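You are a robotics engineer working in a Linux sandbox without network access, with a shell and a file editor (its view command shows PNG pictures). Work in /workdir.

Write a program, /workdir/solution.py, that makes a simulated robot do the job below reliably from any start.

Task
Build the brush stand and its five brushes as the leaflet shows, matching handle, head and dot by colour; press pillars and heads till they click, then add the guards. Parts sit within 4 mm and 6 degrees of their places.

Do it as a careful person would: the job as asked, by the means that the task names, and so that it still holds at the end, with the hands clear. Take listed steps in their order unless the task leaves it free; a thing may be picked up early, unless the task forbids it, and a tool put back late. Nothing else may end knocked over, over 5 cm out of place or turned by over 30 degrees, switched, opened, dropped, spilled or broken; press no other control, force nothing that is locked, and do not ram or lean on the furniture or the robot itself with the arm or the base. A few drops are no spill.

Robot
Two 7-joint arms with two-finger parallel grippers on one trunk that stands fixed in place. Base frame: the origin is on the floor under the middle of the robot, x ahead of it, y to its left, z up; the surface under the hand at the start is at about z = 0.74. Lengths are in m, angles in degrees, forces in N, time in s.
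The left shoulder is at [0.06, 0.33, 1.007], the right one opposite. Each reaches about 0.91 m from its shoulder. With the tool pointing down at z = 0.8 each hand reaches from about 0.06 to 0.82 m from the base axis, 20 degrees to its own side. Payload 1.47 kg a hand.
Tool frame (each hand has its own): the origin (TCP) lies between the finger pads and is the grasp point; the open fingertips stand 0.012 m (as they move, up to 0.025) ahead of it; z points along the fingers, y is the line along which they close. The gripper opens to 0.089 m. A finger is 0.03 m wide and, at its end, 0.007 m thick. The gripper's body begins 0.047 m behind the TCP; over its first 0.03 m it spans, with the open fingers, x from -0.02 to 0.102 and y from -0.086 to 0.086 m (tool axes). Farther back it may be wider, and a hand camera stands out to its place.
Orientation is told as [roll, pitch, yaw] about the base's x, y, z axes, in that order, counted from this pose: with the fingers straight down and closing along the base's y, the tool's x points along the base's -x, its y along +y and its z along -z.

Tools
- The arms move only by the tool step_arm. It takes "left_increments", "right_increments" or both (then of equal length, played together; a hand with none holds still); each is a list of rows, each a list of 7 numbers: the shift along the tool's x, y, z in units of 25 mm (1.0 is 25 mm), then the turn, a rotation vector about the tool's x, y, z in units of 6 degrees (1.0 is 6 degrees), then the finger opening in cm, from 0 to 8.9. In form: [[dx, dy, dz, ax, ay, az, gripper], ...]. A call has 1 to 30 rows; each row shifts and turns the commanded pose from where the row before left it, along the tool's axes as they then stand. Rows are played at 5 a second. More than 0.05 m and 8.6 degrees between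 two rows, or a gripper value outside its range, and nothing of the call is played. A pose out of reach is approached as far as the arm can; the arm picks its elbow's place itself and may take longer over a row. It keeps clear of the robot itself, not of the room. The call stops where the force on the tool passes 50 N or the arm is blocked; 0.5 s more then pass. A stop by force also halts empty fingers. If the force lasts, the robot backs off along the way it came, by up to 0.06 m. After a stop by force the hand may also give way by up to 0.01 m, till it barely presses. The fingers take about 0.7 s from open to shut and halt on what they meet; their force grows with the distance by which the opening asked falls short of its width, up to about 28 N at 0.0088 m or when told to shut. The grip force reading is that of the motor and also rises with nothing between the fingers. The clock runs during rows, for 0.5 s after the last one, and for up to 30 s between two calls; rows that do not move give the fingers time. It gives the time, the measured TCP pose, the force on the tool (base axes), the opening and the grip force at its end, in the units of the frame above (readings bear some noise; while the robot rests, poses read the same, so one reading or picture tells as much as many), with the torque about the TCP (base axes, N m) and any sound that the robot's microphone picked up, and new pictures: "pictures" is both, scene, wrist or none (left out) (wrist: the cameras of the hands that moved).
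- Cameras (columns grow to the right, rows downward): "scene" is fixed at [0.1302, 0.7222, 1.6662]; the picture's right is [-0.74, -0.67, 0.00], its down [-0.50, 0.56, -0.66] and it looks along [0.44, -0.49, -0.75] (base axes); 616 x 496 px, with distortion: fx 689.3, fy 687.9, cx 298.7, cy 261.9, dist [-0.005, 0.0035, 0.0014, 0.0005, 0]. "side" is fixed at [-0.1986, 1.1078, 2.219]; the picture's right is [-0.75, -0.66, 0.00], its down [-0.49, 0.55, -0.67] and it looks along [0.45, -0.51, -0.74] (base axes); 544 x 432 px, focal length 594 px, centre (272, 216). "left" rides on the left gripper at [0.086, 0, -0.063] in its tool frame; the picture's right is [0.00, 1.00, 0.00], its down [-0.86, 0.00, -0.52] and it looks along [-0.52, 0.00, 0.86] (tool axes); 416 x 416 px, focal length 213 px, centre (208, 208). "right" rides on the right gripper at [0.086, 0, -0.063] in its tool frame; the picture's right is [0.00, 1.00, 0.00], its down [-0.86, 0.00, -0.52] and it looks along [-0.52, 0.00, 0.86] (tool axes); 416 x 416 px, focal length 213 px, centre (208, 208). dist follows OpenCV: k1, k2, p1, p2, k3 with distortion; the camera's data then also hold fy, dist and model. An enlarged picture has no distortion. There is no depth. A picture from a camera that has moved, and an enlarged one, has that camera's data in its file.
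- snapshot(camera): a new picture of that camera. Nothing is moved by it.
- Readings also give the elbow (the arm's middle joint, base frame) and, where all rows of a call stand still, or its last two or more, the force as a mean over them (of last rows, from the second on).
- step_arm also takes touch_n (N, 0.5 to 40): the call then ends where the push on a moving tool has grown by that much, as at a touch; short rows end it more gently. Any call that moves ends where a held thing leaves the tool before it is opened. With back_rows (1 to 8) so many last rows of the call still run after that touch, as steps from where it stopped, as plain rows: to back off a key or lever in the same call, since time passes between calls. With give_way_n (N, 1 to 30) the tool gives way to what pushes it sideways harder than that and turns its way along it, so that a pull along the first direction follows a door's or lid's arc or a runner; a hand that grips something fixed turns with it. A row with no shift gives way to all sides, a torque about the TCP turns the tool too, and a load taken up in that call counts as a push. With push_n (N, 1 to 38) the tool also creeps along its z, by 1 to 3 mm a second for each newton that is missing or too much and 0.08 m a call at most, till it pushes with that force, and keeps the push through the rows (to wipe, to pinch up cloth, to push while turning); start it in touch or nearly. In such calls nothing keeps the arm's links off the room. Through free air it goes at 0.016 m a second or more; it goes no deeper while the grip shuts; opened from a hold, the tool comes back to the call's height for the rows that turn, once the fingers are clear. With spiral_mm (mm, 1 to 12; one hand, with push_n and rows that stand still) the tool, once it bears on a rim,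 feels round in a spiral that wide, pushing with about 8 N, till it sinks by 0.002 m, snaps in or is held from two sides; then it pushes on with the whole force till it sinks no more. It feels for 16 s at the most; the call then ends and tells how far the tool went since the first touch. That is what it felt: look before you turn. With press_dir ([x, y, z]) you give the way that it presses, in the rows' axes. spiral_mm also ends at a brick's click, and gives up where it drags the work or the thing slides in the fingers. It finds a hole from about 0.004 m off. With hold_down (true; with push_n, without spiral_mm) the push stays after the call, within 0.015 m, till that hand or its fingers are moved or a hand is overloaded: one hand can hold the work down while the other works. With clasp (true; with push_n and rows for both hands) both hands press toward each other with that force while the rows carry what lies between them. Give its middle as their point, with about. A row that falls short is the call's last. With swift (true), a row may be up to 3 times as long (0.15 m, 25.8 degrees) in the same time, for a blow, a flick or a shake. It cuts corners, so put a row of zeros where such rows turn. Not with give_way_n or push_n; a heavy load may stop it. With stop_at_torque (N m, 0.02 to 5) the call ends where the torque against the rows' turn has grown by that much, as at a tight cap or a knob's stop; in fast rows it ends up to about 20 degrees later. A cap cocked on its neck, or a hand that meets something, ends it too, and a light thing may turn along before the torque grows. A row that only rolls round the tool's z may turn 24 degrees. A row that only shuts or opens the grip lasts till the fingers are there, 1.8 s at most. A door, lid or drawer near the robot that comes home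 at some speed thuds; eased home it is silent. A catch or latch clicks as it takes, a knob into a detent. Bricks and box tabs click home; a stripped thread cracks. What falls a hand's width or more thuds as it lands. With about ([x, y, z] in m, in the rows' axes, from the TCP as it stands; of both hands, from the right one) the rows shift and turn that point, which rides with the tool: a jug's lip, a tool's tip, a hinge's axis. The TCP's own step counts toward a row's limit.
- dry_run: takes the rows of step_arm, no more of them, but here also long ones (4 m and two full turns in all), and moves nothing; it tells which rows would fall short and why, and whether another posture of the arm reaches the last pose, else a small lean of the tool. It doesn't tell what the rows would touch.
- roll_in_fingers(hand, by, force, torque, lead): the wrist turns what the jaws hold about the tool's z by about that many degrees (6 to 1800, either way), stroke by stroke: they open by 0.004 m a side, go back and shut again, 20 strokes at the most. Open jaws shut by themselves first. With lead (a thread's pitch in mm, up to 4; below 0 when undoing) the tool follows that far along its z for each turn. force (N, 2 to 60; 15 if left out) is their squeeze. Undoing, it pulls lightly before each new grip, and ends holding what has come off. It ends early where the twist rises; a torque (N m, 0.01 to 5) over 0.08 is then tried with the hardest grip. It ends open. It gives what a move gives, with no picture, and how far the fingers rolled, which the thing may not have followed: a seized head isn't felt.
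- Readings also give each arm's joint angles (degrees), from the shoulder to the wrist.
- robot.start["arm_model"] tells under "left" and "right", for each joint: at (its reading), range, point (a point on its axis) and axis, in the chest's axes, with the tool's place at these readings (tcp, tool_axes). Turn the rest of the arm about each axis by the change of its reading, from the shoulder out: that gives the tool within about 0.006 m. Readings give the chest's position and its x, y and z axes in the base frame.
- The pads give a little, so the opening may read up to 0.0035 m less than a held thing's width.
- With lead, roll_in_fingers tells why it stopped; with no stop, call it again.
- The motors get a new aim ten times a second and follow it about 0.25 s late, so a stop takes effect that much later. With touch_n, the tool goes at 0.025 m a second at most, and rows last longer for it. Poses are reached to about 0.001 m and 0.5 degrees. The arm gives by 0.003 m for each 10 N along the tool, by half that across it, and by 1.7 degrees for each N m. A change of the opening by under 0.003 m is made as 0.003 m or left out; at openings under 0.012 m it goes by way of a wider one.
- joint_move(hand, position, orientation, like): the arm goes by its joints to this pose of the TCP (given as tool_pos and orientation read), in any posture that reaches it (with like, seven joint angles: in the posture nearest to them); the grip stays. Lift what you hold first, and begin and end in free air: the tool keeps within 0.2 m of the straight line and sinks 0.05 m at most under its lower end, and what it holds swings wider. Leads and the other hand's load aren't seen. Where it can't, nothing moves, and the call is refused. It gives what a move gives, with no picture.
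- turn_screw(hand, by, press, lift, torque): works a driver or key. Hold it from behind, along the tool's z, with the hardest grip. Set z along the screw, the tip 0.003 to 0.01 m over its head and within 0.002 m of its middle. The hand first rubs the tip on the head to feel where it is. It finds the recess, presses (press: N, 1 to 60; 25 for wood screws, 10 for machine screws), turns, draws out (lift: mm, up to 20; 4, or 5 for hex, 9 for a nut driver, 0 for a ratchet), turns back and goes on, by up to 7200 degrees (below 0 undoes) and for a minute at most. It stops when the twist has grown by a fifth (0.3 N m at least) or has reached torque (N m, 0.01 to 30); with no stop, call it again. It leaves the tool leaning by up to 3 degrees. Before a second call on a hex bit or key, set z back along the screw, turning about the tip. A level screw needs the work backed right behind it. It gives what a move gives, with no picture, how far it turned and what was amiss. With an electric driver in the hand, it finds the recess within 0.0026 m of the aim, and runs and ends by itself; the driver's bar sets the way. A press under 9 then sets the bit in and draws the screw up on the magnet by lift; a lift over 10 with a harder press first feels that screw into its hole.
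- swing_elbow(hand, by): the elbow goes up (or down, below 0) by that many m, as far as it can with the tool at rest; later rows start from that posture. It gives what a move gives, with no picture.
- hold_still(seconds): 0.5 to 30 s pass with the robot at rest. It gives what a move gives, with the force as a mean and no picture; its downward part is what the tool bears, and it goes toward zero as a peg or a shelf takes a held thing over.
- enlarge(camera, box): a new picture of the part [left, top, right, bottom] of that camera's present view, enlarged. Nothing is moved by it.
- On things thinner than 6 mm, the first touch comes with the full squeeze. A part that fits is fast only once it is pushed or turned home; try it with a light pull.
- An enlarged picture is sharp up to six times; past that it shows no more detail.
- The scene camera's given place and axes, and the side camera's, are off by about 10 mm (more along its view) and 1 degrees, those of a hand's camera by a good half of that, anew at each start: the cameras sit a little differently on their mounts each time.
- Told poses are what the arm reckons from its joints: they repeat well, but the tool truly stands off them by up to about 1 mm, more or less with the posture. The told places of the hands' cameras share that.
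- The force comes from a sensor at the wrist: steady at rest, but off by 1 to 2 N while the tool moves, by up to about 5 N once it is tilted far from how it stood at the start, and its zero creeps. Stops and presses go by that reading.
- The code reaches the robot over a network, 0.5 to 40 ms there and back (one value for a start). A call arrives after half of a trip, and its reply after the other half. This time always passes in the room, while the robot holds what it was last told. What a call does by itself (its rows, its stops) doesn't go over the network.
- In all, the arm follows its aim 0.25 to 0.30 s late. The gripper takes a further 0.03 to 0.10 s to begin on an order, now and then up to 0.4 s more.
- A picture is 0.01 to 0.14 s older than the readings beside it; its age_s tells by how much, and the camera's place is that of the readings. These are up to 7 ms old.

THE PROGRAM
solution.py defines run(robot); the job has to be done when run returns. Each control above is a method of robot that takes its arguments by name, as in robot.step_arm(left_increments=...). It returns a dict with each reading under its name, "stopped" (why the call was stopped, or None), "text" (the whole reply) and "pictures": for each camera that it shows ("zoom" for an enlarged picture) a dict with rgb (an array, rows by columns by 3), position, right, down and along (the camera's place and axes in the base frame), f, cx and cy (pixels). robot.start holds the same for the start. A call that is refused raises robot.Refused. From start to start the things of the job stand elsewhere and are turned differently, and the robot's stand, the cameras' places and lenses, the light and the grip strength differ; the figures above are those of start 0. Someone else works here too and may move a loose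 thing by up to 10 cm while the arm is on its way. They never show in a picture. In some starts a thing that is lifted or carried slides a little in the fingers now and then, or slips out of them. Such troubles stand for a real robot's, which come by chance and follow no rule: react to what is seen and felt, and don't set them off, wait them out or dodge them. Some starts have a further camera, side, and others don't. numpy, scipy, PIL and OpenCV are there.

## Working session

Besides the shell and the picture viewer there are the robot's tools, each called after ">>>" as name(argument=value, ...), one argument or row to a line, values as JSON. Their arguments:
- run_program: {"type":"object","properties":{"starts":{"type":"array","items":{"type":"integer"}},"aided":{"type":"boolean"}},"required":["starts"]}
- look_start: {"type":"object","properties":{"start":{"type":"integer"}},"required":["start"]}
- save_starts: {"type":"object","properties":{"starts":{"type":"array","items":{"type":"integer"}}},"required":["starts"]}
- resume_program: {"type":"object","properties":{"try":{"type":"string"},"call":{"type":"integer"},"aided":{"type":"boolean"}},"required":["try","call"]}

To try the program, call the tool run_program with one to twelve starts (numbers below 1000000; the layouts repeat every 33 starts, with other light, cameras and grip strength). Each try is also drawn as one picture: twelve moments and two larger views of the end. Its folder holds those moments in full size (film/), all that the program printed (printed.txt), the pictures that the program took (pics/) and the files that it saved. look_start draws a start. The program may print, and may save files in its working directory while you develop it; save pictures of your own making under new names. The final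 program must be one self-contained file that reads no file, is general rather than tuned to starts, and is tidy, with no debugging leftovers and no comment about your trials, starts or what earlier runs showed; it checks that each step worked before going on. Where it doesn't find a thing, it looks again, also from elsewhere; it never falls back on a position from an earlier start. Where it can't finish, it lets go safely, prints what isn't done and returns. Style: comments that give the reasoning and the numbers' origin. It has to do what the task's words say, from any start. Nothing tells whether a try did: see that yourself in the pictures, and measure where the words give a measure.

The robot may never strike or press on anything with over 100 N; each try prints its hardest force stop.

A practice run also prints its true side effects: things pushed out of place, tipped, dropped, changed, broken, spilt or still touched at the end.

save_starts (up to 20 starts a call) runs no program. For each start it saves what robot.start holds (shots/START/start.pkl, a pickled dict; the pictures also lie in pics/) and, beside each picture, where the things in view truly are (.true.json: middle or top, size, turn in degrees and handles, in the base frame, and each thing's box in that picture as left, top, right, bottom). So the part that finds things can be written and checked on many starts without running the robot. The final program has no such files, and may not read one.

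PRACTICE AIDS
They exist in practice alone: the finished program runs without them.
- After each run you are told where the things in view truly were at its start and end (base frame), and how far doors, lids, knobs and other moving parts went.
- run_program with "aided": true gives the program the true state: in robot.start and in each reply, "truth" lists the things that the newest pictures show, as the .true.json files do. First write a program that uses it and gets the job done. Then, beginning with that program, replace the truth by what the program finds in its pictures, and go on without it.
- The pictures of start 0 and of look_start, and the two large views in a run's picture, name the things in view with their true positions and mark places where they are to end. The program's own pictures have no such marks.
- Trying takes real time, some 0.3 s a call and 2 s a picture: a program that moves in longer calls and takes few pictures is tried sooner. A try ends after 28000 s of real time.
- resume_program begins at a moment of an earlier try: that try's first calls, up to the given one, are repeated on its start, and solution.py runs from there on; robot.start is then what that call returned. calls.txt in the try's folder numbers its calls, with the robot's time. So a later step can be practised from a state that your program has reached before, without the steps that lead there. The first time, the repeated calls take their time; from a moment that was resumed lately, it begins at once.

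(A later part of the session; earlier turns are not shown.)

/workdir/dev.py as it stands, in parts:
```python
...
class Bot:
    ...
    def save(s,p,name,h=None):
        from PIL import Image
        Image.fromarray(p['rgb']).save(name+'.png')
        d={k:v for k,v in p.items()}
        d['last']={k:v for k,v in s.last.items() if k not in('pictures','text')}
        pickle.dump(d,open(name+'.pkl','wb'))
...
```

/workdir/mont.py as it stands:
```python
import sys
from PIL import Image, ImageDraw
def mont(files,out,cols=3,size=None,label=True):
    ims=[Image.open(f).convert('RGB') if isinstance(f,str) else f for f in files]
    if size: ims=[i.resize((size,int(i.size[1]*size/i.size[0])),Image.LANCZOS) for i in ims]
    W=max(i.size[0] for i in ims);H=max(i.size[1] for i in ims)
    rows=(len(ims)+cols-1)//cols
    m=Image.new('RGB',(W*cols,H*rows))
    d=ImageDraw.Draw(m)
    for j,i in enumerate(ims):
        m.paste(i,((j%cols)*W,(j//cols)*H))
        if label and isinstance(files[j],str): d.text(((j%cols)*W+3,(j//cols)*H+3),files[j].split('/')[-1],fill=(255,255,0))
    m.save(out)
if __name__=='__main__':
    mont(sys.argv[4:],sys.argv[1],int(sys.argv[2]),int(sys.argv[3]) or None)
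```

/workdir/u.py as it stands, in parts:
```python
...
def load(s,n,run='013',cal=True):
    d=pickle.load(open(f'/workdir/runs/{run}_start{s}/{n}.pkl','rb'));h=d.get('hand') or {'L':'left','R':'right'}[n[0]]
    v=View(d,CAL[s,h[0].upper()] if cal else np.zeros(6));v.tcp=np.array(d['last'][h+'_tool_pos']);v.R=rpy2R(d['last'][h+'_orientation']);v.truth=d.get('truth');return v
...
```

```bash
cd /workdir && cp solution.py stub_solution.py && cp prog.py solution.py && cat stub_solution.py && cat wrap.py | head -120 && ls
```

```text
import sys; sys.path.insert(0,'/workdir'); from wrap import run
"""dev wrapper: logs calls and fits, saves pictures"""
import sys,pickle,time,traceback,os
sys.path.insert(0,'/workdir')
import numpy as np, importlib
import prog as P
LOG=None;STATE={'n':0,'truth':[],'t':0}
def log(*a):
    global LOG
    if LOG is None: LOG=open('log.txt','w')
    print(*a,file=LOG,flush=True)
class Proxy:
    def __init__(s,r): s.r=r;s.start=r.start;s.Refused=r.Refused;s.calls=0;s.last=r.start
    def __getattr__(s,name):
        def f(**kw):
            s.calls+=1
            try: r=getattr(s.r,name)(**kw)
            except s.r.Refused as e: log('REFUSED',name,e);raise
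            if name in('snapshot','enlarge'):
                STATE['n']+=1;STATE['truth']=r.get('truth',[])
                d=dict(next(iter(r['pictures'].values())));d['hand']=kw['camera'];d['truth']=STATE['truth']
                d['last']={k:v for k,v in s.last.items() if k not in('pictures','text','arm_model','truth')}
                fr=sys._getframe(2);tag=fr.f_code.co_name
                if tag in('overlook','<listcomp>'): tag=fr.f_back.f_code.co_name
                cam=sys._getframe(1).f_locals['self'].camera;d['error']=cam.error;d['white']=cam.white
                STATE['pic']=f"{STATE['n']:03d}_{STATE.get('step','')}_{tag}"
                pickle.dump(d,open(STATE['pic']+'.pkl','wb'));log('  LOOK',STATE['pic'],'call',s.calls)
            else:
                s.last=r;STATE['t']=r['time_s']
                if name!='hold_still':
                    h=kw.get('hand') or ('left' if 'left_increments' in kw else 'right')
                    extra=[l for l in r['text'].split('\n') if not l.startswith(('left_','right_','chest','time_s','left joints','right joints','stopped','stops so'))]
                    who=[f.name for f in traceback.extract_stack()[-6:-1] if f.name not in('play','move','g')][-1]
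                    log('  ',s.calls,who,h[0],r['time_s'],r[h+'_tool_pos'],r[h+'_orientation'],'F',r[h+'_wrist_force'],'w',r[h+'_grip_width'],(r['stopped'] or '')[:110],extra or '')
            return r
        return f
NAMES={id(v):k for k,v in vars(P).items() if isinstance(v,(P.Board,P.Turned))}
TRUE={'BASE':'base','STAND':'base','PLATE':'plate','PILLAR':'pillar','HANDLE':'handle','WHOLE_HANDLE':'handle','HEAD':'head','GUARD':'guard'}
def vs(name,f):
    c=[t for t in STATE['truth'] if TRUE.get(name,'?') in t['name']]
    if not c: return ''
    t=min(c,key=lambda t:P.apart(np.array(t['centre']),f.pos));d=f.pos-t['centre']
    if P.apart(d,0*d)>.03 and name=='HEAD': return ''
    z=f.pos[2]-t['foot_top_z'][1 if name in('BASE','PLATE','STAND') else 0]+.009*(name in('BASE','STAND'))
    return f"vs truth {d[0]*1000:.1f} {d[1]*1000:.1f} {z*1000:.1f}"+(f" yaw {P.wrap(f.yaw-t['yaw'],180):.1f}" if name in('BASE','PLATE') else '')+f" tilt {t['tilt']}"
def hook(cls,meth,quiet=()):
    orig=getattr(cls,meth)
    def g(self,*a,**k):
        r=orig(self,*a,**k)
        names=[f.name for f in traceback.extract_stack()[-7:-1]]
        if not any(q in names for q in quiet):
            name=NAMES.get(id(self),'?')
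            if isinstance(r,list) and not r: log('FIT none',name);return r
            f=r[0] if isinstance(r,list) else r
            g0=a[1].pos if isinstance(a[1],P.Sighting) else a[1]
            who=[n for n in names if n not in('near','g','<listcomp>')][-1]
            log(f"FIT {who} {name} {f.score:.2f}",f.pos.round(4),f"{f.yaw:.1f}",'d',((f.pos-g0)*1000).round(1),vs(name,f),
                [(round(float(x.score),2),int(P.apart(x.pos,f.pos)*1000)) for x in r[1:9]] if isinstance(r,list) else '')
        return r
    setattr(cls,meth,g)
hook(P.Board,'search');hook(P.Board,'refine',('search',));hook(P.Turned,'search');hook(P.Turned,'fit',('search','circles_seen'))
def tell(obj,meth,fmt):
    orig=getattr(obj,meth)
    def g(*a,**k):
        r=orig(*a,**k);log(fmt(r,*a));return r
    setattr(obj,meth,g)
tell(P,'calibrate',lambda r,*a:f"CAL {(r[0][:3]*1000).round(1)} {np.degrees(r[0][3:]).round(2)} worst {r[2]*1000:.2f} {vs('BASE',r[1])}")
tell(P.Job,'better_place',lambda r,j:f"PLACE {j.stand.pos.round(3)} {j.stand.yaw:.0f} move {r}")
tell(P.Job,'insert',lambda r,j,arm,kind,foot,hold:f"INSERT {STATE.get('step')} {r} gap {((arm.pos+arm.rot@hold)[2]-kind.seat)*1000:.1f}")
tell(P.Arm,'bring_down',lambda r,arm,goal,*a:f"DOWN {STATE.get('step')} {r*1000:.1f} off {P.apart(arm.pos,goal)*1000:.1f}")
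tell(P.Job,'find_part',lambda r,j,arm,kind,tint:f"FOUND {kind.name} {r[0].round(4)} side {r[1]-arm.outward(r[0]):.0f} "+vs(kind.name.upper(),P.Sighting(r[0])))
tell(P.Arm,'lower',lambda r,*a:f"  lowered {r*1000:.1f}")
tell(P,'least_lean',lambda r,*a:f"LEAN {np.degrees(np.arccos(min(1,-r[0][1][2,2]))):.0f}")
tell(P.Job,'see_held_plate',lambda r,j,arm,v,m,ax:f"HELDPLATE {((r[0]-m)*1000).round(1)} {P.Rotation.from_matrix(ax.T@r[1]).as_rotvec(degrees=True).round(1)} "+vs('PLATE',P.Sighting(arm.pos+arm.rot@r[0],P.bearing(arm.rot@r[1][:,0]))))
tell(P,'match_colours',lambda r,h,d:f"COLOURS dots {(d%360).round()} parts {[round(float(t.hue)%360) for t in r]}")
tell(P.Arm,'unfold',lambda r,a:f"UNFOLD {a.side} {a.joints}")
_steps=P.Job.steps
def steps(self):
    for i,(name,step) in enumerate(_steps(self)):
        def g(step=step,name=name,i=i):
            STATE['step']=f"{i:02d}{name.split()[-1]}";log('STEP',STATE['step'],'t',STATE['t'])
            try: return step()
            except (P.Trouble,P.Unfinished) as e: log('TROUBLE',STATE['step'],e);print(STATE['step'],e);raise
        yield name,g
P.Job.steps=steps
def run(robot):
    import faults;faults.inject(P,STATE,log,int(os.getcwd().split('start')[-1].split('_')[0]) if 'start' in os.getcwd() else -1)
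    t=time.time();P.run(Proxy(robot));log('END real %.0f'%(time.time()-t))
__pycache__
build.sh
colshow.py
coltest.py
dev.py
ed.py
faults.py
hx.py
lay.py
mont.py
pics
prog.py
proto.py
runs
shots
solution.py
src
st.py
start0
stub_solution.py
t1.py
t2.py
t3.py
t_acc.py
t_cal.py
t_hand.py
t_ov.py
t_prof.py
t_util.py
tmp
u.py
vis.py
wrap.py
```

>>> run_program(
  starts=[138,239,340,441,542,643,744,845,946,1047,1148,1249],
  aided=false,
)

```text
start 138: the program ran to its end; ended at 815 s after 563 calls; force stops 0; side effects: none; picture: runs/022_start138/film.png
truly, at the start (base frame, m): brush stand base middle [0.675, -0.105, 0.752], turned 164.0 degrees; holder plate middle [0.811, 0.232, 0.756], turned -82.0 degrees; pink brush handle middle [0.664, 0.211, 0.788], turned -82.0 degrees; clear brush guard middle [0.721, -0.28, 0.764], turned -85.0 degrees; teal brush handle middle [0.68, 0.108, 0.788], turned -82.0 degrees; clear brush guard middle [0.726, -0.332, 0.764], turned -85.0 degrees; yellow brush handle middle [0.649, 0.314, 0.788], turned -82.0 degrees; clear brush guard middle [0.731, -0.384, 0.764], turned -85.0 degrees; purple brush handle middle [0.672, 0.159, 0.788], turned -82.0 degrees; clear brush guard middle [0.736, -0.435, 0.764], turned -85.0 degrees; orange brush handle middle [0.657, 0.262, 0.788], turned -82.0 degrees; clear brush guard middle [0.74, -0.487, 0.764], turned -85.0 degrees; stand pillar middle [0.73, 0.261, 0.766], turned -82.0 degrees; stand pillar middle [0.741, 0.182, 0.766], turned -82.0 degrees; pink blending brush head middle [0.646, -0.444, 0.767], turned -85.0 degrees; teal flat top brush head middle [0.631, -0.288, 0.762], turned -85.0 degrees
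truly, at the end (base frame, m): brush stand base middle [0.642, -0.06, 0.752], turned -119.0 degrees; holder plate middle [0.642, -0.06, 0.795], turned -119.0 degrees; pink brush handle middle [0.679, 0.005, 0.792], turned -98.0 degrees; clear brush guard middle [0.641, -0.06, 0.857], turned -114.0 degrees; teal brush handle middle [0.661, -0.028, 0.792], turned -92.0 degrees; clear brush guard middle [0.678, 0.004, 0.857], turned -56.0 degrees; yellow brush handle middle [0.642, -0.06, 0.792], turned -116.0 degrees; clear brush guard middle [0.66, -0.029, 0.857], turned -53.0 degrees; purple brush handle middle [0.624, -0.092, 0.792], turned -100.0 degrees; clear brush guard middle [0.623, -0.093, 0.857], turned -51.0 degrees; orange brush handle middle [0.606, -0.125, 0.792], turned -114.0 degrees; clear brush guard middle [0.605, -0.125, 0.858], turned -46.0 degrees; stand pillar middle [0.594, -0.147, 0.779], turned -120.0 degrees; stand pillar middle [0.691, 0.027, 0.779], turned -96.0 degrees; pink blending brush head middle [0.678, 0.005, 0.851], turned -46.0 degrees; teal flat top brush head middle [0.661, -0.028, 0.846], turned -50.0 degrees
The brush stand is built.

start 239: the program ran to its end; ended at 757 s after 518 calls; force stops 0; side effects: none; picture: runs/022_start239/film.png
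truly, at the start (base frame, m): brush stand base middle [0.655, 0.015, 0.752], turned -163.0 degrees; holder plate middle [0.75, 0.288, 0.756], turned -84.0 degrees; pink brush handle middle [0.602, 0.272, 0.788], turned -84.0 degrees; clear brush guard middle [0.683, -0.229, 0.764], turned -96.0 degrees; teal brush handle middle [0.614, 0.169, 0.788], turned -84.0 degrees; clear brush guard middle [0.678, -0.28, 0.764], turned -96.0 degrees; yellow brush handle middle [0.591, 0.376, 0.788], turned -84.0 degrees; clear brush guard middle [0.672, -0.332, 0.764], turned -96.0 degrees; purple brush handle middle [0.608, 0.221, 0.788], turned -84.0 degrees; clear brush guard middle [0.667, -0.384, 0.764], turned -96.0 degrees; orange brush handle middle [0.597, 0.324, 0.788], turned -84.0 degrees; clear brush guard middle [0.662, -0.436, 0.764], turned -96.0 degrees; stand pillar middle [0.67, 0.32, 0.766], turned -84.0 degrees; stand pillar middle [0.678, 0.24, 0.766], turned -84.0 degrees; pink blending brush head middle [0.578, -0.375, 0.767], turned -96.0 degrees; teal flat top brush head middle [0.593, -0.22, 0.762], turned -96.0 degrees
truly, at the end (base frame, m): brush stand base middle [0.575, -0.026, 0.752], turned -114.0 degrees; holder plate middle [0.575, -0.026, 0.795], turned -114.0 degrees; pink brush handle middle [0.605, 0.042, 0.792], turned -105.0 degrees; clear brush guard middle [0.576, -0.025, 0.858], turned -75.0 degrees; teal brush handle middle [0.59, 0.008, 0.792], turned -98.0 degrees; clear brush guard middle [0.59, 0.008, 0.857], turned -69.0 degrees; yellow brush handle middle [0.575, -0.026, 0.792], turned -122.0 degrees; clear brush guard middle [0.605, 0.042, 0.858], turned -61.0 degrees; purple brush handle middle [0.56, -0.06, 0.792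], turned -110.0 degrees; clear brush guard middle [0.56, -0.06, 0.857], turned -63.0 degrees; orange brush handle middle [0.546, -0.093, 0.792], turned -123.0 degrees; clear brush guard middle [0.546, -0.094, 0.858], turned -55.0 degrees; stand pillar middle [0.535, -0.118, 0.779], turned -126.0 degrees; stand pillar middle [0.615, 0.066, 0.779], turned -103.0 degrees; pink blending brush head middle [0.605, 0.042, 0.851], turned -58.0 degrees; teal flat top brush head middle [0.59, 0.008, 0.846], turned -75.0 degrees
The brush stand is built.

start 340: the program ran to its end; ended at 776 s after 541 calls; force stops 2, the hardest at 50 N; side effects: none; picture: runs/022_start340/film.png
truly, at the start (base frame, m): brush stand base middle [0.655, -0.06, 0.752], turned -21.0 degrees; holder plate middle [0.8, 0.318, 0.756], turned -79.0 degrees; pink brush handle middle [0.655, 0.29, 0.788], turned -79.0 degrees; clear brush guard middle [0.717, -0.183, 0.764], turned -89.0 degrees; teal brush handle middle [0.675, 0.188, 0.788], turned -79.0 degrees; clear brush guard middle [0.718, -0.235, 0.764], turned -89.0 degrees; yellow brush handle middle [0.636, 0.392, 0.788], turned -79.0 degrees; clear brush guard middle [0.719, -0.287, 0.764], turned -89.0 degrees; purple brush handle middle [0.665, 0.239, 0.788], turned -79.0 degrees; clear brush guard middle [0.72, -0.339, 0.764], turned -89.0 degrees; orange brush handle middle [0.645, 0.341, 0.788], turned -79.0 degrees; clear brush guard middle [0.721, -0.391, 0.764], turned -89.0 degrees; stand pillar middle [0.718, 0.343, 0.766], turned -79.0 degrees; stand pillar middle [0.733, 0.264, 0.766], turned -79.0 degrees; pink blending brush head middle [0.63, -0.34, 0.767], turned -89.0 degrees; teal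 flat top brush head middle [0.627, -0.185, 0.762], turned -89.0 degrees
truly, at the end (base frame, m): brush stand base middle [0.595, -0.012, 0.752], turned -100.0 degrees; holder plate middle [0.596, -0.012, 0.795], turned -100.0 degrees; pink brush handle middle [0.609, 0.061, 0.792], turned -101.0 degrees; clear brush guard middle [0.596, -0.012, 0.857], turned -110.0 degrees; teal brush handle middle [0.603, 0.025, 0.792], turned -95.0 degrees; clear brush guard middle [0.602, 0.026, 0.857], turned -54.0 degrees; yellow brush handle middle [0.596, -0.011, 0.792], turned -117.0 degrees; clear brush guard middle [0.61, 0.062, 0.858], turned -52.0 degrees; purple brush handle middle [0.589, -0.048, 0.792], turned -105.0 degrees; clear brush guard middle [0.589, -0.048, 0.857], turned -42.0 degrees; orange brush handle middle [0.582, -0.085, 0.792], turned -122.0 degrees; clear brush guard middle [0.582, -0.085, 0.857], turned -43.0 degrees; stand pillar middle [0.578, -0.11, 0.779], turned -120.0 degrees; stand pillar middle [0.613, 0.087, 0.779], turned -98.0 degrees; pink blending brush head middle [0.609, 0.061, 0.851], turned -47.0 degrees; teal flat top brush head middle [0.603, 0.025, 0.846], turned -60.0 degrees
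The brush stand is built.

start 441: the program ran to its end; ended at 779 s after 541 calls; force stops 0; side effects: none; picture: runs/022_start441/film.png
truly, at the start (base frame, m): brush stand base middle [0.72, 0.084, 0.752], turned 29.0 degrees; holder plate middle [0.809, 0.412, 0.756], turned -81.0 degrees; pink brush handle middle [0.663, 0.388, 0.788], turned -81.0 degrees; clear brush guard middle [0.747, -0.113, 0.764], turned -98.0 degrees; teal brush handle middle [0.68, 0.285, 0.788], turned -81.0 degrees; clear brush guard middle [0.739, -0.164, 0.764], turned -98.0 degrees; yellow brush handle middle [0.646, 0.491, 0.788], turned -81.0 degrees; clear brush guard middle [0.731, -0.215, 0.764], turned -98.0 degrees; purple brush handle middle [0.671, 0.337, 0.788], turned -81.0 degrees; clear brush guard middle [0.724, -0.267, 0.764], turned -98.0 degrees; orange brush handle middle [0.655, 0.439, 0.788], turned -81.0 degrees; clear brush guard middle [0.716, -0.318, 0.764], turned -98.0 degrees; stand pillar middle [0.728, 0.439, 0.766], turned -81.0 degrees; stand pillar middle [0.741, 0.36, 0.766], turned -81.0 degrees; pink blending brush head middle [0.635, -0.254, 0.767], turned -98.0 degrees; teal flat top brush head middle [0.657, -0.099, 0.762], turned -98.0 degrees
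truly, at the end (base frame, m): brush stand base middle [0.62, 0.074, 0.752], turned 109.0 degrees; holder plate middle [0.62, 0.074, 0.795], turned -71.0 degrees; pink brush handle middle [0.644, 0.003, 0.792], turned -112.0 degrees; clear brush guard middle [0.62, 0.074, 0.857], turned -95.0 degrees; teal brush handle middle [0.632, 0.039, 0.792], turned -103.0 degrees; clear brush guard middle [0.608, 0.109, 0.857], turned -39.0 degrees; yellow brush handle middle [0.62, 0.074, 0.792], turned -121.0 degrees; clear brush guard middle [0.595, 0.144, 0.858], turned -37.0 degrees; purple brush handle middle [0.609, 0.109, 0.792], turned -104.0 degrees; clear brush guard middle [0.631, 0.039, 0.857], turned -32.0 degrees; orange brush handle middle [0.596, 0.144, 0.792], turned -110.0 degrees; clear brush guard middle [0.643, 0.003, 0.857], turned -30.0 degrees; stand pillar middle [0.588, 0.169, 0.779], turned -107.0 degrees; stand pillar middle [0.652, -0.021, 0.779], turned -113.0 degrees; pink blending brush head middle [0.644, 0.003, 0.851], turned -36.0 degrees; teal flat top brush head middle [0.632, 0.039, 0.846], turned -47.0 degrees
The brush stand is built.

start 542: the program ran to its end; ended at 753 s after 519 calls; force stops 0; side effects: none; picture: runs/022_start542/film.png
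truly, at the start (base frame, m): brush stand base middle [0.649, 0.136, 0.752], turned -8.0 degrees; holder plate middle [0.678, 0.476, 0.756], turned -74.0 degrees; pink brush handle middle [0.536, 0.436, 0.788], turned -74.0 degrees; clear brush guard middle [0.612, -0.086, 0.764], turned -80.0 degrees; teal brush handle middle [0.564, 0.336, 0.788], turned -74.0 degrees; clear brush guard middle [0.62, -0.137, 0.764], turned -80.0 degrees; yellow brush handle middle [0.507, 0.536, 0.788], turned -74.0 degrees; clear brush guard middle [0.629, -0.189, 0.764], turned -80.0 degrees; purple brush handle middle [0.55, 0.386, 0.788], turned -74.0 degrees; clear brush guard middle [0.638, -0.24, 0.764], turned -80.0 degrees; orange brush handle middle [0.521, 0.486, 0.788], turned -74.0 degrees; clear brush guard middle [0.647, -0.291, 0.764], turned -80.0 degrees; stand pillar middle [0.594, 0.494, 0.766], turned -74.0 degrees; stand pillar middle [0.616, 0.417, 0.766], turned -74.0 degrees; pink blending brush head middle [0.549, -0.255, 0.767], turned -80.0 degrees; teal flat top brush head middle [0.523, -0.101, 0.762], turned -80.0 degrees
truly, at the end (base frame, m): brush stand base middle [0.559, 0.087, 0.752], turned -48.0 degrees; holder plate middle [0.559, 0.087, 0.795], turned -48.0 degrees; pink brush handle middle [0.509, 0.141, 0.792], turned -109.0 degrees; clear brush guard middle [0.509, 0.141, 0.857], turned -58.0 degrees; teal brush handle middle [0.534, 0.114, 0.792], turned -98.0 degrees; clear brush guard middle [0.608, 0.032, 0.858], turned -111.0 degrees; yellow brush handle middle [0.56, 0.087, 0.792], turned -123.0 degrees; clear brush guard middle [0.582, 0.06, 0.857], turned -103.0 degrees; purple brush handle middle [0.583, 0.059, 0.792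], turned -110.0 degrees; clear brush guard middle [0.533, 0.115, 0.857], turned 4.0 degrees; orange brush handle middle [0.608, 0.032, 0.792], turned -123.0 degrees; clear brush guard middle [0.56, 0.088, 0.857], turned -94.0 degrees; stand pillar middle [0.626, 0.012, 0.779], turned -121.0 degrees; stand pillar middle [0.492, 0.161, 0.779], turned -105.0 degrees; pink blending brush head middle [0.509, 0.141, 0.851], turned 8.0 degrees; teal flat top brush head middle [0.534, 0.114, 0.846], turned -12.0 degrees
The brush stand is built.

start 643: the program ran to its end; ended at 747 s after 517 calls; force stops 0; side effects: none; picture: runs/022_start643/film.png
truly, at the start (base frame, m): brush stand base middle [0.61, 0.034, 0.752], turned -82.0 degrees; holder plate middle [0.716, 0.318, 0.756], turned -89.0 degrees; pink brush handle middle [0.568, 0.316, 0.788], turned -89.0 degrees; clear brush guard middle [0.645, -0.187, 0.764], turned -89.0 degrees; teal brush handle middle [0.569, 0.212, 0.788], turned -89.0 degrees; clear brush guard middle [0.646, -0.239, 0.764], turned -89.0 degrees; yellow brush handle middle [0.566, 0.42, 0.788], turned -89.0 degrees; clear brush guard middle [0.647, -0.291, 0.764], turned -89.0 degrees; purple brush handle middle [0.568, 0.264, 0.788], turned -89.0 degrees; clear brush guard middle [0.648, -0.343, 0.764], turned -89.0 degrees; orange brush handle middle [0.567, 0.368, 0.788], turned -89.0 degrees; clear brush guard middle [0.648, -0.395, 0.764], turned -89.0 degrees; stand pillar middle [0.639, 0.357, 0.766], turned -89.0 degrees; stand pillar middle [0.64, 0.277, 0.766], turned -89.0 degrees; pink blending brush head middle [0.558, -0.344, 0.767], turned -89.0 degrees; teal flat top brush head middle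 [0.555, -0.188, 0.762], turned -89.0 degrees
truly, at the end (base frame, m): brush stand base middle [0.561, 0.034, 0.752], turned -82.0 degrees; holder plate middle [0.561, 0.034, 0.795], turned -82.0 degrees; pink brush handle middle [0.551, 0.108, 0.792], turned -111.0 degrees; clear brush guard middle [0.561, 0.034, 0.857], turned -91.0 degrees; teal brush handle middle [0.555, 0.071, 0.792], turned -103.0 degrees; clear brush guard middle [0.551, 0.107, 0.857], turned -37.0 degrees; yellow brush handle middle [0.561, 0.034, 0.792], turned -128.0 degrees; clear brush guard middle [0.555, 0.07, 0.857], turned -33.0 degrees; purple brush handle middle [0.566, -0.002, 0.792], turned -116.0 degrees; clear brush guard middle [0.566, -0.002, 0.857], turned -25.0 degrees; orange brush handle middle [0.572, -0.039, 0.792], turned -130.0 degrees; clear brush guard middle [0.571, -0.04, 0.858], turned -23.0 degrees; stand pillar middle [0.575, -0.065, 0.779], turned -129.0 degrees; stand pillar middle [0.547, 0.133, 0.779], turned -105.0 degrees; pink blending brush head middle [0.551, 0.108, 0.851], turned -25.0 degrees; teal flat top brush head middle [0.555, 0.071, 0.846], turned -46.0 degrees
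The brush stand is built.

start 744: the program ran to its end; ended at 749 s after 519 calls; force stops 0; side effects: none; picture: runs/022_start744/film.png
truly, at the start (base frame, m): brush stand base middle [0.672, 0.035, 0.752], turned -51.0 degrees; holder plate middle [0.768, 0.322, 0.756], turned -89.0 degrees; pink brush handle middle [0.62, 0.32, 0.788], turned -89.0 degrees; clear brush guard middle [0.725, -0.132, 0.764], turned -87.0 degrees; teal brush handle middle [0.622, 0.216, 0.788], turned -89.0 degrees; clear brush guard middle [0.727, -0.184, 0.764], turned -87.0 degrees; yellow brush handle middle [0.619, 0.424, 0.788], turned -89.0 degrees; clear brush guard middle [0.729, -0.236, 0.764], turned -87.0 degrees; purple brush handle middle [0.621, 0.268, 0.788], turned -89.0 degrees; clear brush guard middle [0.732, -0.288, 0.764], turned -87.0 degrees; orange brush handle middle [0.62, 0.372, 0.788], turned -89.0 degrees; clear brush guard middle [0.734, -0.34, 0.764], turned -87.0 degrees; stand pillar middle [0.692, 0.361, 0.766], turned -89.0 degrees; stand pillar middle [0.693, 0.281, 0.766], turned -89.0 degrees; pink blending brush head middle [0.642, -0.292, 0.767], turned -87.0 degrees; teal flat top brush head middle [0.635, -0.136, 0.762], turned -87.0 degrees
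truly, at the end (base frame, m): brush stand base middle [0.592, 0.034, 0.752], turned -80.0 degrees; holder plate middle [0.592, 0.035, 0.795], turned -80.0 degrees; pink brush handle middle [0.579, 0.107, 0.792], turned -112.0 degrees; clear brush guard middle [0.592, 0.035, 0.857], turned -90.0 degrees; teal brush handle middle [0.586, 0.071, 0.792], turned -104.0 degrees; clear brush guard middle [0.579, 0.107, 0.858], turned -40.0 degrees; yellow brush handle middle [0.593, 0.035, 0.792], turned -128.0 degrees; clear brush guard middle [0.586, 0.071, 0.857], turned -34.0 degrees; purple brush handle middle [0.599, -0.002, 0.792], turned -116.0 degrees; clear brush guard middle [0.599, -0.002, 0.858], turned -30.0 degrees; orange brush handle middle [0.605, -0.039, 0.792], turned -128.0 degrees; clear brush guard middle [0.604, -0.039, 0.857], turned -23.0 degrees; stand pillar middle [0.609, -0.064, 0.779], turned -128.0 degrees; stand pillar middle [0.575, 0.133, 0.779], turned -104.0 degrees; pink blending brush head middle [0.579, 0.107, 0.851], turned -31.0 degrees; teal flat top brush head middle [0.586, 0.071, 0.846], turned -43.0 degrees
The brush stand is built.

start 845: the program ran to its end; ended at 809 s after 551 calls; force stops 0; side effects: none; picture: runs/022_start845/film.png
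truly, at the start (base frame, m): brush stand base middle [0.607, 0.091, 0.752], turned 81.0 degrees; holder plate middle [0.818, 0.398, 0.756], turned -88.0 degrees; pink brush handle middle [0.67, 0.392, 0.788], turned -88.0 degrees; clear brush guard middle [0.751, -0.117, 0.764], turned -89.0 degrees; teal brush handle middle [0.674, 0.289, 0.788], turned -88.0 degrees; clear brush guard middle [0.751, -0.169, 0.764], turned -89.0 degrees; yellow brush handle middle [0.667, 0.496, 0.788], turned -88.0 degrees; clear brush guard middle [0.752, -0.221, 0.764], turned -89.0 degrees; purple brush handle middle [0.672, 0.341, 0.788], turned -88.0 degrees; clear brush guard middle [0.752, -0.273, 0.764], turned -89.0 degrees; orange brush handle middle [0.668, 0.444, 0.788], turned -88.0 degrees; clear brush guard middle [0.753, -0.325, 0.764], turned -89.0 degrees; stand pillar middle [0.741, 0.435, 0.766], turned -88.0 degrees; stand pillar middle [0.744, 0.355, 0.766], turned -88.0 degrees; pink blending brush head middle [0.662, -0.273, 0.767], turned -89.0 degrees; teal flat top brush head middle [0.661, -0.117, 0.762], turned -89.0 degrees
truly, at the end (base frame, m): brush stand base middle [0.624, 0.055, 0.752], turned 93.0 degrees; holder plate middle [0.624, 0.055, 0.795], turned -88.0 degrees; pink brush handle middle [0.627, -0.019, 0.792], turned -126.0 degrees; clear brush guard middle [0.625, 0.055, 0.857], turned -102.0 degrees; teal brush handle middle [0.626, 0.018, 0.792], turned -112.0 degrees; clear brush guard middle [0.621, 0.129, 0.857], turned -49.0 degrees; yellow brush handle middle [0.625, 0.055, 0.792], turned -126.0 degrees; clear brush guard middle [0.622, 0.092, 0.858], turned -42.0 degrees; purple brush handle middle [0.622, 0.092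, 0.792], turned -112.0 degrees; clear brush guard middle [0.625, 0.018, 0.857], turned -38.0 degrees; orange brush handle middle [0.621, 0.129, 0.792], turned -120.0 degrees; clear brush guard middle [0.627, -0.019, 0.858], turned -36.0 degrees; stand pillar middle [0.62, 0.155, 0.779], turned -115.0 degrees; stand pillar middle [0.629, -0.045, 0.779], turned -124.0 degrees; pink blending brush head middle [0.627, -0.019, 0.851], turned -42.0 degrees; teal flat top brush head middle [0.626, 0.018, 0.846], turned -51.0 degrees
The brush stand is built.

start 946: the program ran to its end; ended at 736 s after 528 calls; force stops 0; side effects: none; picture: runs/022_start946/film.png
truly, at the start (base frame, m): brush stand base middle [0.682, 0.12, 0.752], turned 149.0 degrees; holder plate middle [0.756, 0.405, 0.756], turned -98.0 degrees; pink brush handle middle [0.61, 0.425, 0.788], turned -98.0 degrees; clear brush guard middle [0.669, -0.051, 0.764], turned -92.0 degrees; teal brush handle middle [0.595, 0.322, 0.788], turned -98.0 degrees; clear brush guard middle [0.667, -0.103, 0.764], turned -92.0 degrees; yellow brush handle middle [0.624, 0.528, 0.788], turned -98.0 degrees; clear brush guard middle [0.665, -0.155, 0.764], turned -92.0 degrees; purple brush handle middle [0.603, 0.374, 0.788], turned -98.0 degrees; clear brush guard middle [0.663, -0.206, 0.764], turned -92.0 degrees; orange brush handle middle [0.617, 0.477, 0.788], turned -98.0 degrees; clear brush guard middle [0.662, -0.258, 0.764], turned -92.0 degrees; stand pillar middle [0.687, 0.455, 0.766], turned -98.0 degrees; stand pillar middle [0.675, 0.376, 0.766], turned -98.0 degrees; pink blending brush head middle [0.574, -0.203, 0.767], turned -92.0 degrees; teal flat top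 brush head middle [0.579, -0.047, 0.762], turned -92.0 degrees
truly, at the end (base frame, m): brush stand base middle [0.601, 0.11, 0.752], turned 129.0 degrees; holder plate middle [0.601, 0.11, 0.795], turned -50.0 degrees; pink brush handle middle [0.648, 0.053, 0.792], turned -133.0 degrees; clear brush guard middle [0.625, 0.082, 0.857], turned -130.0 degrees; teal brush handle middle [0.625, 0.082, 0.792], turned -122.0 degrees; clear brush guard middle [0.649, 0.053, 0.857], turned -125.0 degrees; yellow brush handle middle [0.601, 0.11, 0.792], turned -141.0 degrees; clear brush guard middle [0.556, 0.167, 0.858], turned -18.0 degrees; purple brush handle middle [0.578, 0.139, 0.792], turned -123.0 degrees; clear brush guard middle [0.579, 0.139, 0.858], turned -11.0 degrees; orange brush handle middle [0.555, 0.167, 0.792], turned -129.0 degrees; clear brush guard middle [0.601, 0.11, 0.857], turned -110.0 degrees; stand pillar middle [0.538, 0.187, 0.779], turned -126.0 degrees; stand pillar middle [0.665, 0.033, 0.779], turned -129.0 degrees; pink blending brush head middle [0.648, 0.053, 0.851], turned -118.0 degrees; teal flat top brush head middle [0.625, 0.082, 0.846], turned -135.0 degrees
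The brush stand is built.

start 1047: the program ran to its end; ended at 768 s after 531 calls; force stops 0; side effects: none; picture: runs/022_start1047/film.png
truly, at the start (base frame, m): brush stand base middle [0.654, 0.133, 0.752], turned 177.0 degrees; holder plate middle [0.698, 0.399, 0.756], turned -77.0 degrees; pink brush handle middle [0.554, 0.364, 0.788], turned -77.0 degrees; clear brush guard middle [0.617, -0.105, 0.764], turned -83.0 degrees; teal brush handle middle [0.578, 0.263, 0.788], turned -77.0 degrees; clear brush guard middle [0.624, -0.157, 0.764], turned -83.0 degrees; yellow brush handle middle [0.53, 0.465, 0.788], turned -77.0 degrees; clear brush guard middle [0.63, -0.208, 0.764], turned -83.0 degrees; purple brush handle middle [0.566, 0.314, 0.788], turned -77.0 degrees; clear brush guard middle [0.636, -0.26, 0.764], turned -83.0 degrees; orange brush handle middle [0.542, 0.415, 0.788], turned -77.0 degrees; clear brush guard middle [0.643, -0.312, 0.764], turned -83.0 degrees; stand pillar middle [0.615, 0.42, 0.766], turned -77.0 degrees; stand pillar middle [0.633, 0.342, 0.766], turned -77.0 degrees; pink blending brush head middle [0.547, -0.271, 0.767], turned -83.0 degrees; teal flat top brush head middle [0.528, -0.116, 0.762], turned -83.0 degrees
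truly, at the end (base frame, m): brush stand base middle [0.553, 0.083, 0.752], turned 137.0 degrees; holder plate middle [0.553, 0.084, 0.795], turned -43.0 degrees; pink brush handle middle [0.608, 0.033, 0.792], turned -108.0 degrees; clear brush guard middle [0.554, 0.083, 0.857], turned -110.0 degrees; teal brush handle middle [0.58, 0.058, 0.792], turned -95.0 degrees; clear brush guard middle [0.607, 0.033, 0.858], turned -107.0 degrees; yellow brush handle middle [0.554, 0.083, 0.792], turned -118.0 degrees; clear brush guard middle [0.58, 0.058, 0.857], turned -99.0 degrees; purple brush handle middle [0.526, 0.109, 0.792], turned -102.0 degrees; clear brush guard middle [0.526, 0.109, 0.858], turned -96.0 degrees; orange brush handle middle [0.498, 0.134, 0.792], turned -111.0 degrees; clear brush guard middle [0.499, 0.134, 0.857], turned -88.0 degrees; stand pillar middle [0.48, 0.151, 0.779], turned -108.0 degrees; stand pillar middle [0.626, 0.015, 0.779], turned -107.0 degrees; pink blending brush head middle [0.607, 0.033, 0.852], turned -96.0 degrees; teal flat top brush head middle [0.58, 0.058, 0.846], turned -110.0 degrees
The brush stand is built.

start 1148: the program ran to its end; ended at 773 s after 523 calls; force stops 1, the hardest at 50 N; side effects: none; picture: runs/022_start1148/film.png
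truly, at the start (base frame, m): brush stand base middle [0.622, -0.076, 0.752], turned 119.0 degrees; holder plate middle [0.787, 0.226, 0.756], turned -93.0 degrees; pink brush handle middle [0.639, 0.233, 0.788], turned -93.0 degrees; clear brush guard middle [0.699, -0.244, 0.764], turned -89.0 degrees; teal brush handle middle [0.634, 0.129, 0.788], turned -93.0 degrees; clear brush guard middle [0.7, -0.296, 0.764], turned -89.0 degrees; yellow brush handle middle [0.644, 0.337, 0.788], turned -93.0 degrees; clear brush guard middle [0.7, -0.348, 0.764], turned -89.0 degrees; purple brush handle middle [0.637, 0.181, 0.788], turned -93.0 degrees; clear brush guard middle [0.701, -0.4, 0.764], turned -89.0 degrees; orange brush handle middle [0.642, 0.285, 0.788], turned -93.0 degrees; clear brush guard middle [0.701, -0.452, 0.764], turned -89.0 degrees; stand pillar middle [0.713, 0.269, 0.766], turned -93.0 degrees; stand pillar middle [0.709, 0.189, 0.766], turned -93.0 degrees; pink blending brush head middle [0.611, -0.401, 0.767], turned -89.0 degrees; teal flat top brush head middle [0.609, -0.245, 0.762], turned -89.0 degrees
truly, at the end (base frame, m): brush stand base middle [0.6, -0.047, 0.752], turned 69.0 degrees; holder plate middle [0.6, -0.047, 0.795], turned -111.0 degrees; pink brush handle middle [0.573, -0.116, 0.792], turned -123.0 degrees; clear brush guard middle [0.6, -0.047, 0.857], turned -114.0 degrees; teal brush handle middle [0.587, -0.081, 0.792], turned -113.0 degrees; clear brush guard middle [0.625, 0.022, 0.857], turned -61.0 degrees; yellow brush handle middle [0.6, -0.047, 0.792], turned -128.0 degrees; clear brush guard middle [0.613, -0.013, 0.857], turned -50.0 degrees; purple brush handle middle [0.613, -0.013, 0.792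], turned -111.0 degrees; clear brush guard middle [0.587, -0.082, 0.858], turned -52.0 degrees; orange brush handle middle [0.626, 0.022, 0.792], turned -117.0 degrees; clear brush guard middle [0.573, -0.115, 0.858], turned -45.0 degrees; stand pillar middle [0.636, 0.046, 0.779], turned -113.0 degrees; stand pillar middle [0.564, -0.14, 0.779], turned -122.0 degrees; pink blending brush head middle [0.573, -0.116, 0.851], turned -42.0 degrees; teal flat top brush head middle [0.587, -0.081, 0.846], turned -69.0 degrees
The brush stand is built.

start 1249: the program ran to its end; ended at 763 s after 529 calls; force stops 0; side effects: none; picture: runs/022_start1249/film.png
truly, at the start (base frame, m): brush stand base middle [0.649, -0.062, 0.752], turned -57.0 degrees; holder plate middle [0.801, 0.265, 0.756], turned -84.0 degrees; pink brush handle middle [0.654, 0.251, 0.788], turned -84.0 degrees; clear brush guard middle [0.726, -0.242, 0.764], turned -92.0 degrees; teal brush handle middle [0.664, 0.147, 0.788], turned -84.0 degrees; clear brush guard middle [0.724, -0.294, 0.764], turned -92.0 degrees; yellow brush handle middle [0.644, 0.354, 0.788], turned -84.0 degrees; clear brush guard middle [0.722, -0.346, 0.764], turned -92.0 degrees; purple brush handle middle [0.659, 0.199, 0.788], turned -84.0 degrees; clear brush guard middle [0.72, -0.398, 0.764], turned -92.0 degrees; orange brush handle middle [0.649, 0.303, 0.788], turned -84.0 degrees; clear brush guard middle [0.718, -0.45, 0.764], turned -92.0 degrees; stand pillar middle [0.721, 0.298, 0.766], turned -84.0 degrees; stand pillar middle [0.729, 0.218, 0.766], turned -84.0 degrees; pink blending brush head middle [0.63, -0.394, 0.767], turned -92.0 degrees; teal flat top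 brush head middle [0.636, -0.239, 0.762], turned -92.0 degrees
truly, at the end (base frame, m): brush stand base middle [0.618, -0.032, 0.752], turned -107.0 degrees; holder plate middle [0.618, -0.032, 0.795], turned -107.0 degrees; pink brush handle middle [0.64, 0.039, 0.792], turned -103.0 degrees; clear brush guard middle [0.629, 0.003, 0.857], turned -114.0 degrees; teal brush handle middle [0.63, 0.004, 0.792], turned -100.0 degrees; clear brush guard middle [0.618, -0.031, 0.858], turned -63.0 degrees; yellow brush handle middle [0.618, -0.032, 0.792], turned -112.0 degrees; clear brush guard middle [0.639, 0.038, 0.857], turned -53.0 degrees; purple brush handle middle [0.608, -0.067, 0.792], turned -98.0 degrees; clear brush guard middle [0.607, -0.067, 0.857], turned -51.0 degrees; orange brush handle middle [0.596, -0.103, 0.792], turned -121.0 degrees; clear brush guard middle [0.597, -0.103, 0.857], turned -49.0 degrees; stand pillar middle [0.589, -0.127, 0.779], turned -121.0 degrees; stand pillar middle [0.648, 0.064, 0.779], turned -101.0 degrees; pink blending brush head middle [0.64, 0.039, 0.851], turned -48.0 degrees; teal flat top brush head middle [0.63, 0.004, 0.846], turned -68.0 degrees
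The brush stand is built.
```

View /workdir/runs/022_start340/film.png

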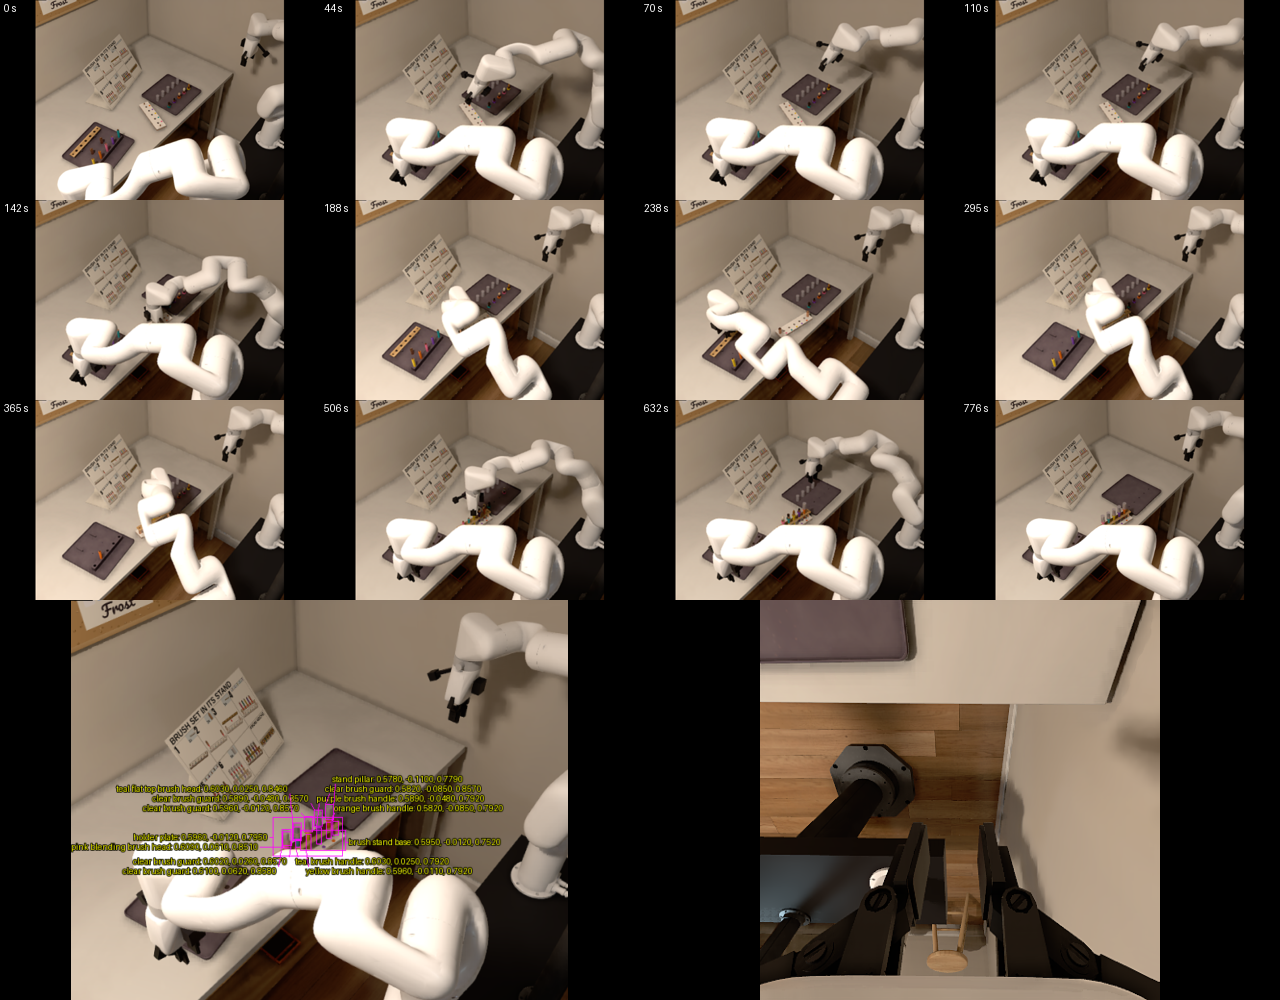

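```bash
cd /workdir; ls runs/022_start340 runs/022_start340/film; ls runs/022_start340/pics | tail -8; grep -n -i "force\|stop" runs/022_start340/calls.txt | grep -vi "touch" | head; head -5 runs/022_start340/calls.txt | cut -c1-300
```

```text
runs/022_start340:
calls.txt
film
film.png
pics
printed.txt
solution.py

runs/022_start340/film:
00_0s.png
01_44s.png
02_70s.png
03_110s.png
04_142s.png
05_188s.png
06_238s.png
07_295s.png
08_365s.png
09_506s.png
10_632s.png
11_776s.png
572_zoom.json
572_zoom.png
579_zoom.json
579_zoom.png
581_zoom.json
581_zoom.png
587_zoom.json
587_zoom.png
1 3.3 s joint_move
2 6.7 s joint_move
3 9.0 s step_arm
4 10.2 s step_arm
5 11.2 s hold_still
```

```bash
cd /workdir && cat u.py; ls runs/022_start340/pics | grep png | wc -l; ls runs/022_start340/pics | grep png | tail -30 | tr '\n' ' '; ls pics tmp | head -80
```

```text
import sys,pickle,time,glob,json
sys.path.insert(0,'/workdir')
import numpy as np
from PIL import Image,ImageDraw
from mont import mont
from dev import rpy2R
from prog import *
np.set_printoptions(precision=2,suppress=True,linewidth=170)
CAL=pickle.load(open('/workdir/tmp/cal.pkl','rb'))
STARTS=(0,1,3,6,11,12,14,15,27,31)
def load(s,n,run='013',cal=True):
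    d=pickle.load(open(f'/workdir/runs/{run}_start{s}/{n}.pkl','rb'));h=d.get('hand') or {'L':'left','R':'right'}[n[0]]
    v=View(d,CAL[s,h[0].upper()] if cal else np.zeros(6));v.tcp=np.array(d['last'][h+'_tool_pos']);v.R=rpy2R(d['last'][h+'_orientation']);v.truth=d.get('truth');return v
def nearest(v,name,p):
    c=[t for t in v.truth if name in t['name']]
    return min(c,key=lambda t:np.linalg.norm(np.array(t['centre'][:2])-p[:2])) if c else None
def draw(v,pts,k=1,gain=None):
    a=np.clip(v.rgb*(gain or 230/np.percentile(v.rgb,99)),0,255).astype(np.uint8)
    im=Image.fromarray(a).resize((int(416*k),int(416*k)),Image.BICUBIC);d=ImageDraw.Draw(im)
    for x,y in (v.project(pts)+.5)*k: d.ellipse([x-.8,y-.8,x+.8,y+.8],fill=(0,255,0))
    return im
def centre(v,z):
    eye,ax=v.camera();return eye+ax[:,2]*(z-eye[2])/ax[2,2]
def bpts(B,f): return f.pos+B.points@turn(UP,f.yaw).T
def ld(f):
    d=pickle.load(open(f,'rb'));c=Camera();c.error=d['error'];c.white=d['white'];h=d['hand']
    v=View(d,c);v.tcp=np.array(d['last'][h+'_tool_pos']);v.R=rpy2R(d['last'][h+'_orientation']);v.truth=d.get('truth');v.width=d['last'][h+'_grip_width'];return v
def im(f): return Image.fromarray(pickle.load(open(f,'rb'))['rgb'])
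103
394_zoom.png 416_zoom.png 419_zoom.png 428_zoom.png 430_zoom.png 451_zoom.png 454_zoom.png 463_zoom.png 465_zoom.png 480_zoom.png 484_zoom.png 491_zoom.png 493_zoom.png 499_zoom.png 503_zoom.png 513_zoom.png 515_zoom.png 522_zoom.png 526_zoom.png 536_zoom.png 538_zoom.png 546_zoom.png 550_zoom.png 560_zoom.png 562_zoom.png 568_zoom.png 572_zoom.png 579_zoom.png 581_zoom.png 587_zoom.png pics:

tmp:
a.png
b.png
cal.pkl
col0.pkl
col1.pkl
m0.png
m1.png
ortho.py
plan.py
plate_reach.py
tr.py
```

```bash
cd /workdir && cat > endcheck.py <<'EOF'
"""montage of the five 'guard in place' close pictures of each try"""
import sys,glob,json,re
import numpy as np
from PIL import Image,ImageDraw
run=sys.argv[1];dirs=sorted(glob.glob(f'runs/{run}_start*'),key=lambda d:int(d.split('start')[1]))
tiles=[]
for d in dirs:
    f=sorted(glob.glob(d+'/film/*.png'))[-1]
    im=Image.open(f).convert('RGB');tiles.append((d,im))
    print(d,im.size)
print(json.load(open(sorted(glob.glob(dirs[0]+'/pics/*.json'))[-1])))
EOF
python endcheck.py 022; tail -60 runs/022_start340/calls.txt | tr '\n' ';'
```

```text
runs/022_start138 (640, 400)
runs/022_start239 (640, 400)
runs/022_start340 (640, 400)
runs/022_start441 (640, 400)
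runs/022_start542 (640, 400)
runs/022_start643 (640, 400)
runs/022_start744 (640, 400)
runs/022_start845 (640, 400)
runs/022_start946 (640, 400)
runs/022_start1047 (640, 400)
runs/022_start1148 (640, 400)
runs/022_start1249 (640, 400)
{'position': [0.7487, 0.0425, 0.9928], 'right': [0.4754, -0.8797, 0.0023], 'down': [-0.7807, -0.4208, 0.462], 'along': [-0.4055, -0.2215, -0.8869], 'f': 925.2, 'cx': 206.7, 'cy': 154.9, 'age_s': 0.051}
482 674.1 s step_arm;483 675.0 s step_arm;484 676.2 s step_arm;485 677.1 s step_arm;486 678.9 s step_arm;487 680.1 s step_arm;488 681.3 s step_arm;489 684.2 s step_arm;490 685.2 s hold_still;491 685.2 s enlarge;492 686.3 s hold_still;493 686.3 s enlarge;494 687.4 s step_arm;495 688.5 s step_arm;496 689.5 s step_arm;497 692.3 s step_arm;498 693.3 s step_arm;499 694.1 s step_arm;500 695.1 s hold_still;501 695.1 s enlarge;502 712.4 s step_arm;503 713.4 s hold_still;504 713.4 s enlarge;505 714.5 s step_arm;506 715.4 s step_arm;507 716.4 s step_arm;508 717.4 s step_arm;509 719.2 s step_arm;510 720.3 s step_arm;511 721.5 s step_arm;512 724.7 s step_arm;513 725.7 s hold_still;514 725.7 s enlarge;515 726.8 s hold_still;516 726.8 s enlarge;517 727.9 s step_arm;518 730.7 s step_arm;519 731.6 s step_arm;520 733.2 s step_arm;521 734.2 s hold_still;522 734.3 s enlarge;523 751.1 s step_arm;524 752.1 s hold_still;525 752.1 s enlarge;526 754.0 s step_arm;527 755.8 s step_arm;528 757.0 s step_arm;529 758.1 s step_arm;530 761.9 s step_arm;531 762.9 s hold_still;532 762.9 s enlarge;533 764.0 s hold_still;534 764.0 s enlarge;535 765.1 s step_arm;536 767.7 s step_arm;537 768.7 s step_arm;538 770.3 s step_arm;539 771.3 s hold_still;540 771.3 s enlarge;541 775.5 s step_arm;
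```

```bash
cd /workdir && cat > endcheck.py <<'EOF'
"""montage of the close pictures taken of each guard in place, one row per try"""
import sys,glob,json,re
import numpy as np
from PIL import Image,ImageDraw
run=sys.argv[1];dirs=sorted(glob.glob(f'runs/{run}_start*'),key=lambda d:int(d.split('start')[1]))
S=150;W=Image.new('RGB',(S*10,S*((len(dirs)+1)//2)))
for r,d in enumerate(dirs):
    fs=sorted(glob.glob(d+'/pics/*_zoom.json'),key=lambda f:int(f.split('/')[-1].split('_')[0]))
    js=[(f,json.load(open(f))) for f in fs[-22:]]
    print(d,[(f.split('/')[-1][:3],round(j['position'][2],3)) for f,j in js][-9:]) if r==0 else 0
    z=js[-1][1]['position'][2]
    pick=[f for f,j in js if abs(j['position'][2]-z)<0.004][-5:]
    for c,f in enumerate(pick):
        a=np.float32(Image.open(f[:-4]+'png').convert('RGB'));a=np.clip(a*min(2.5,240/np.percentile(a,99)),0,255)
        W.paste(Image.fromarray(np.uint8(a)).resize((S,S)),(S*(c+5*(r%2)),S*(r//2)))
    ImageDraw.Draw(W).text((S*5*(r%2)+3,S*(r//2)+3),d.split('start')[1],fill=(0,255,0))
W.save('tmp/a.png')
EOF
python endcheck.py 022
```

```text
runs/022_start138 [('569', 0.986), ('572', 0.889), ('580', 1.01), ('582', 1.01), ('588', 0.986), ('591', 0.896), ('600', 1.016), ('602', 1.016), ('610', 0.993)]
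```

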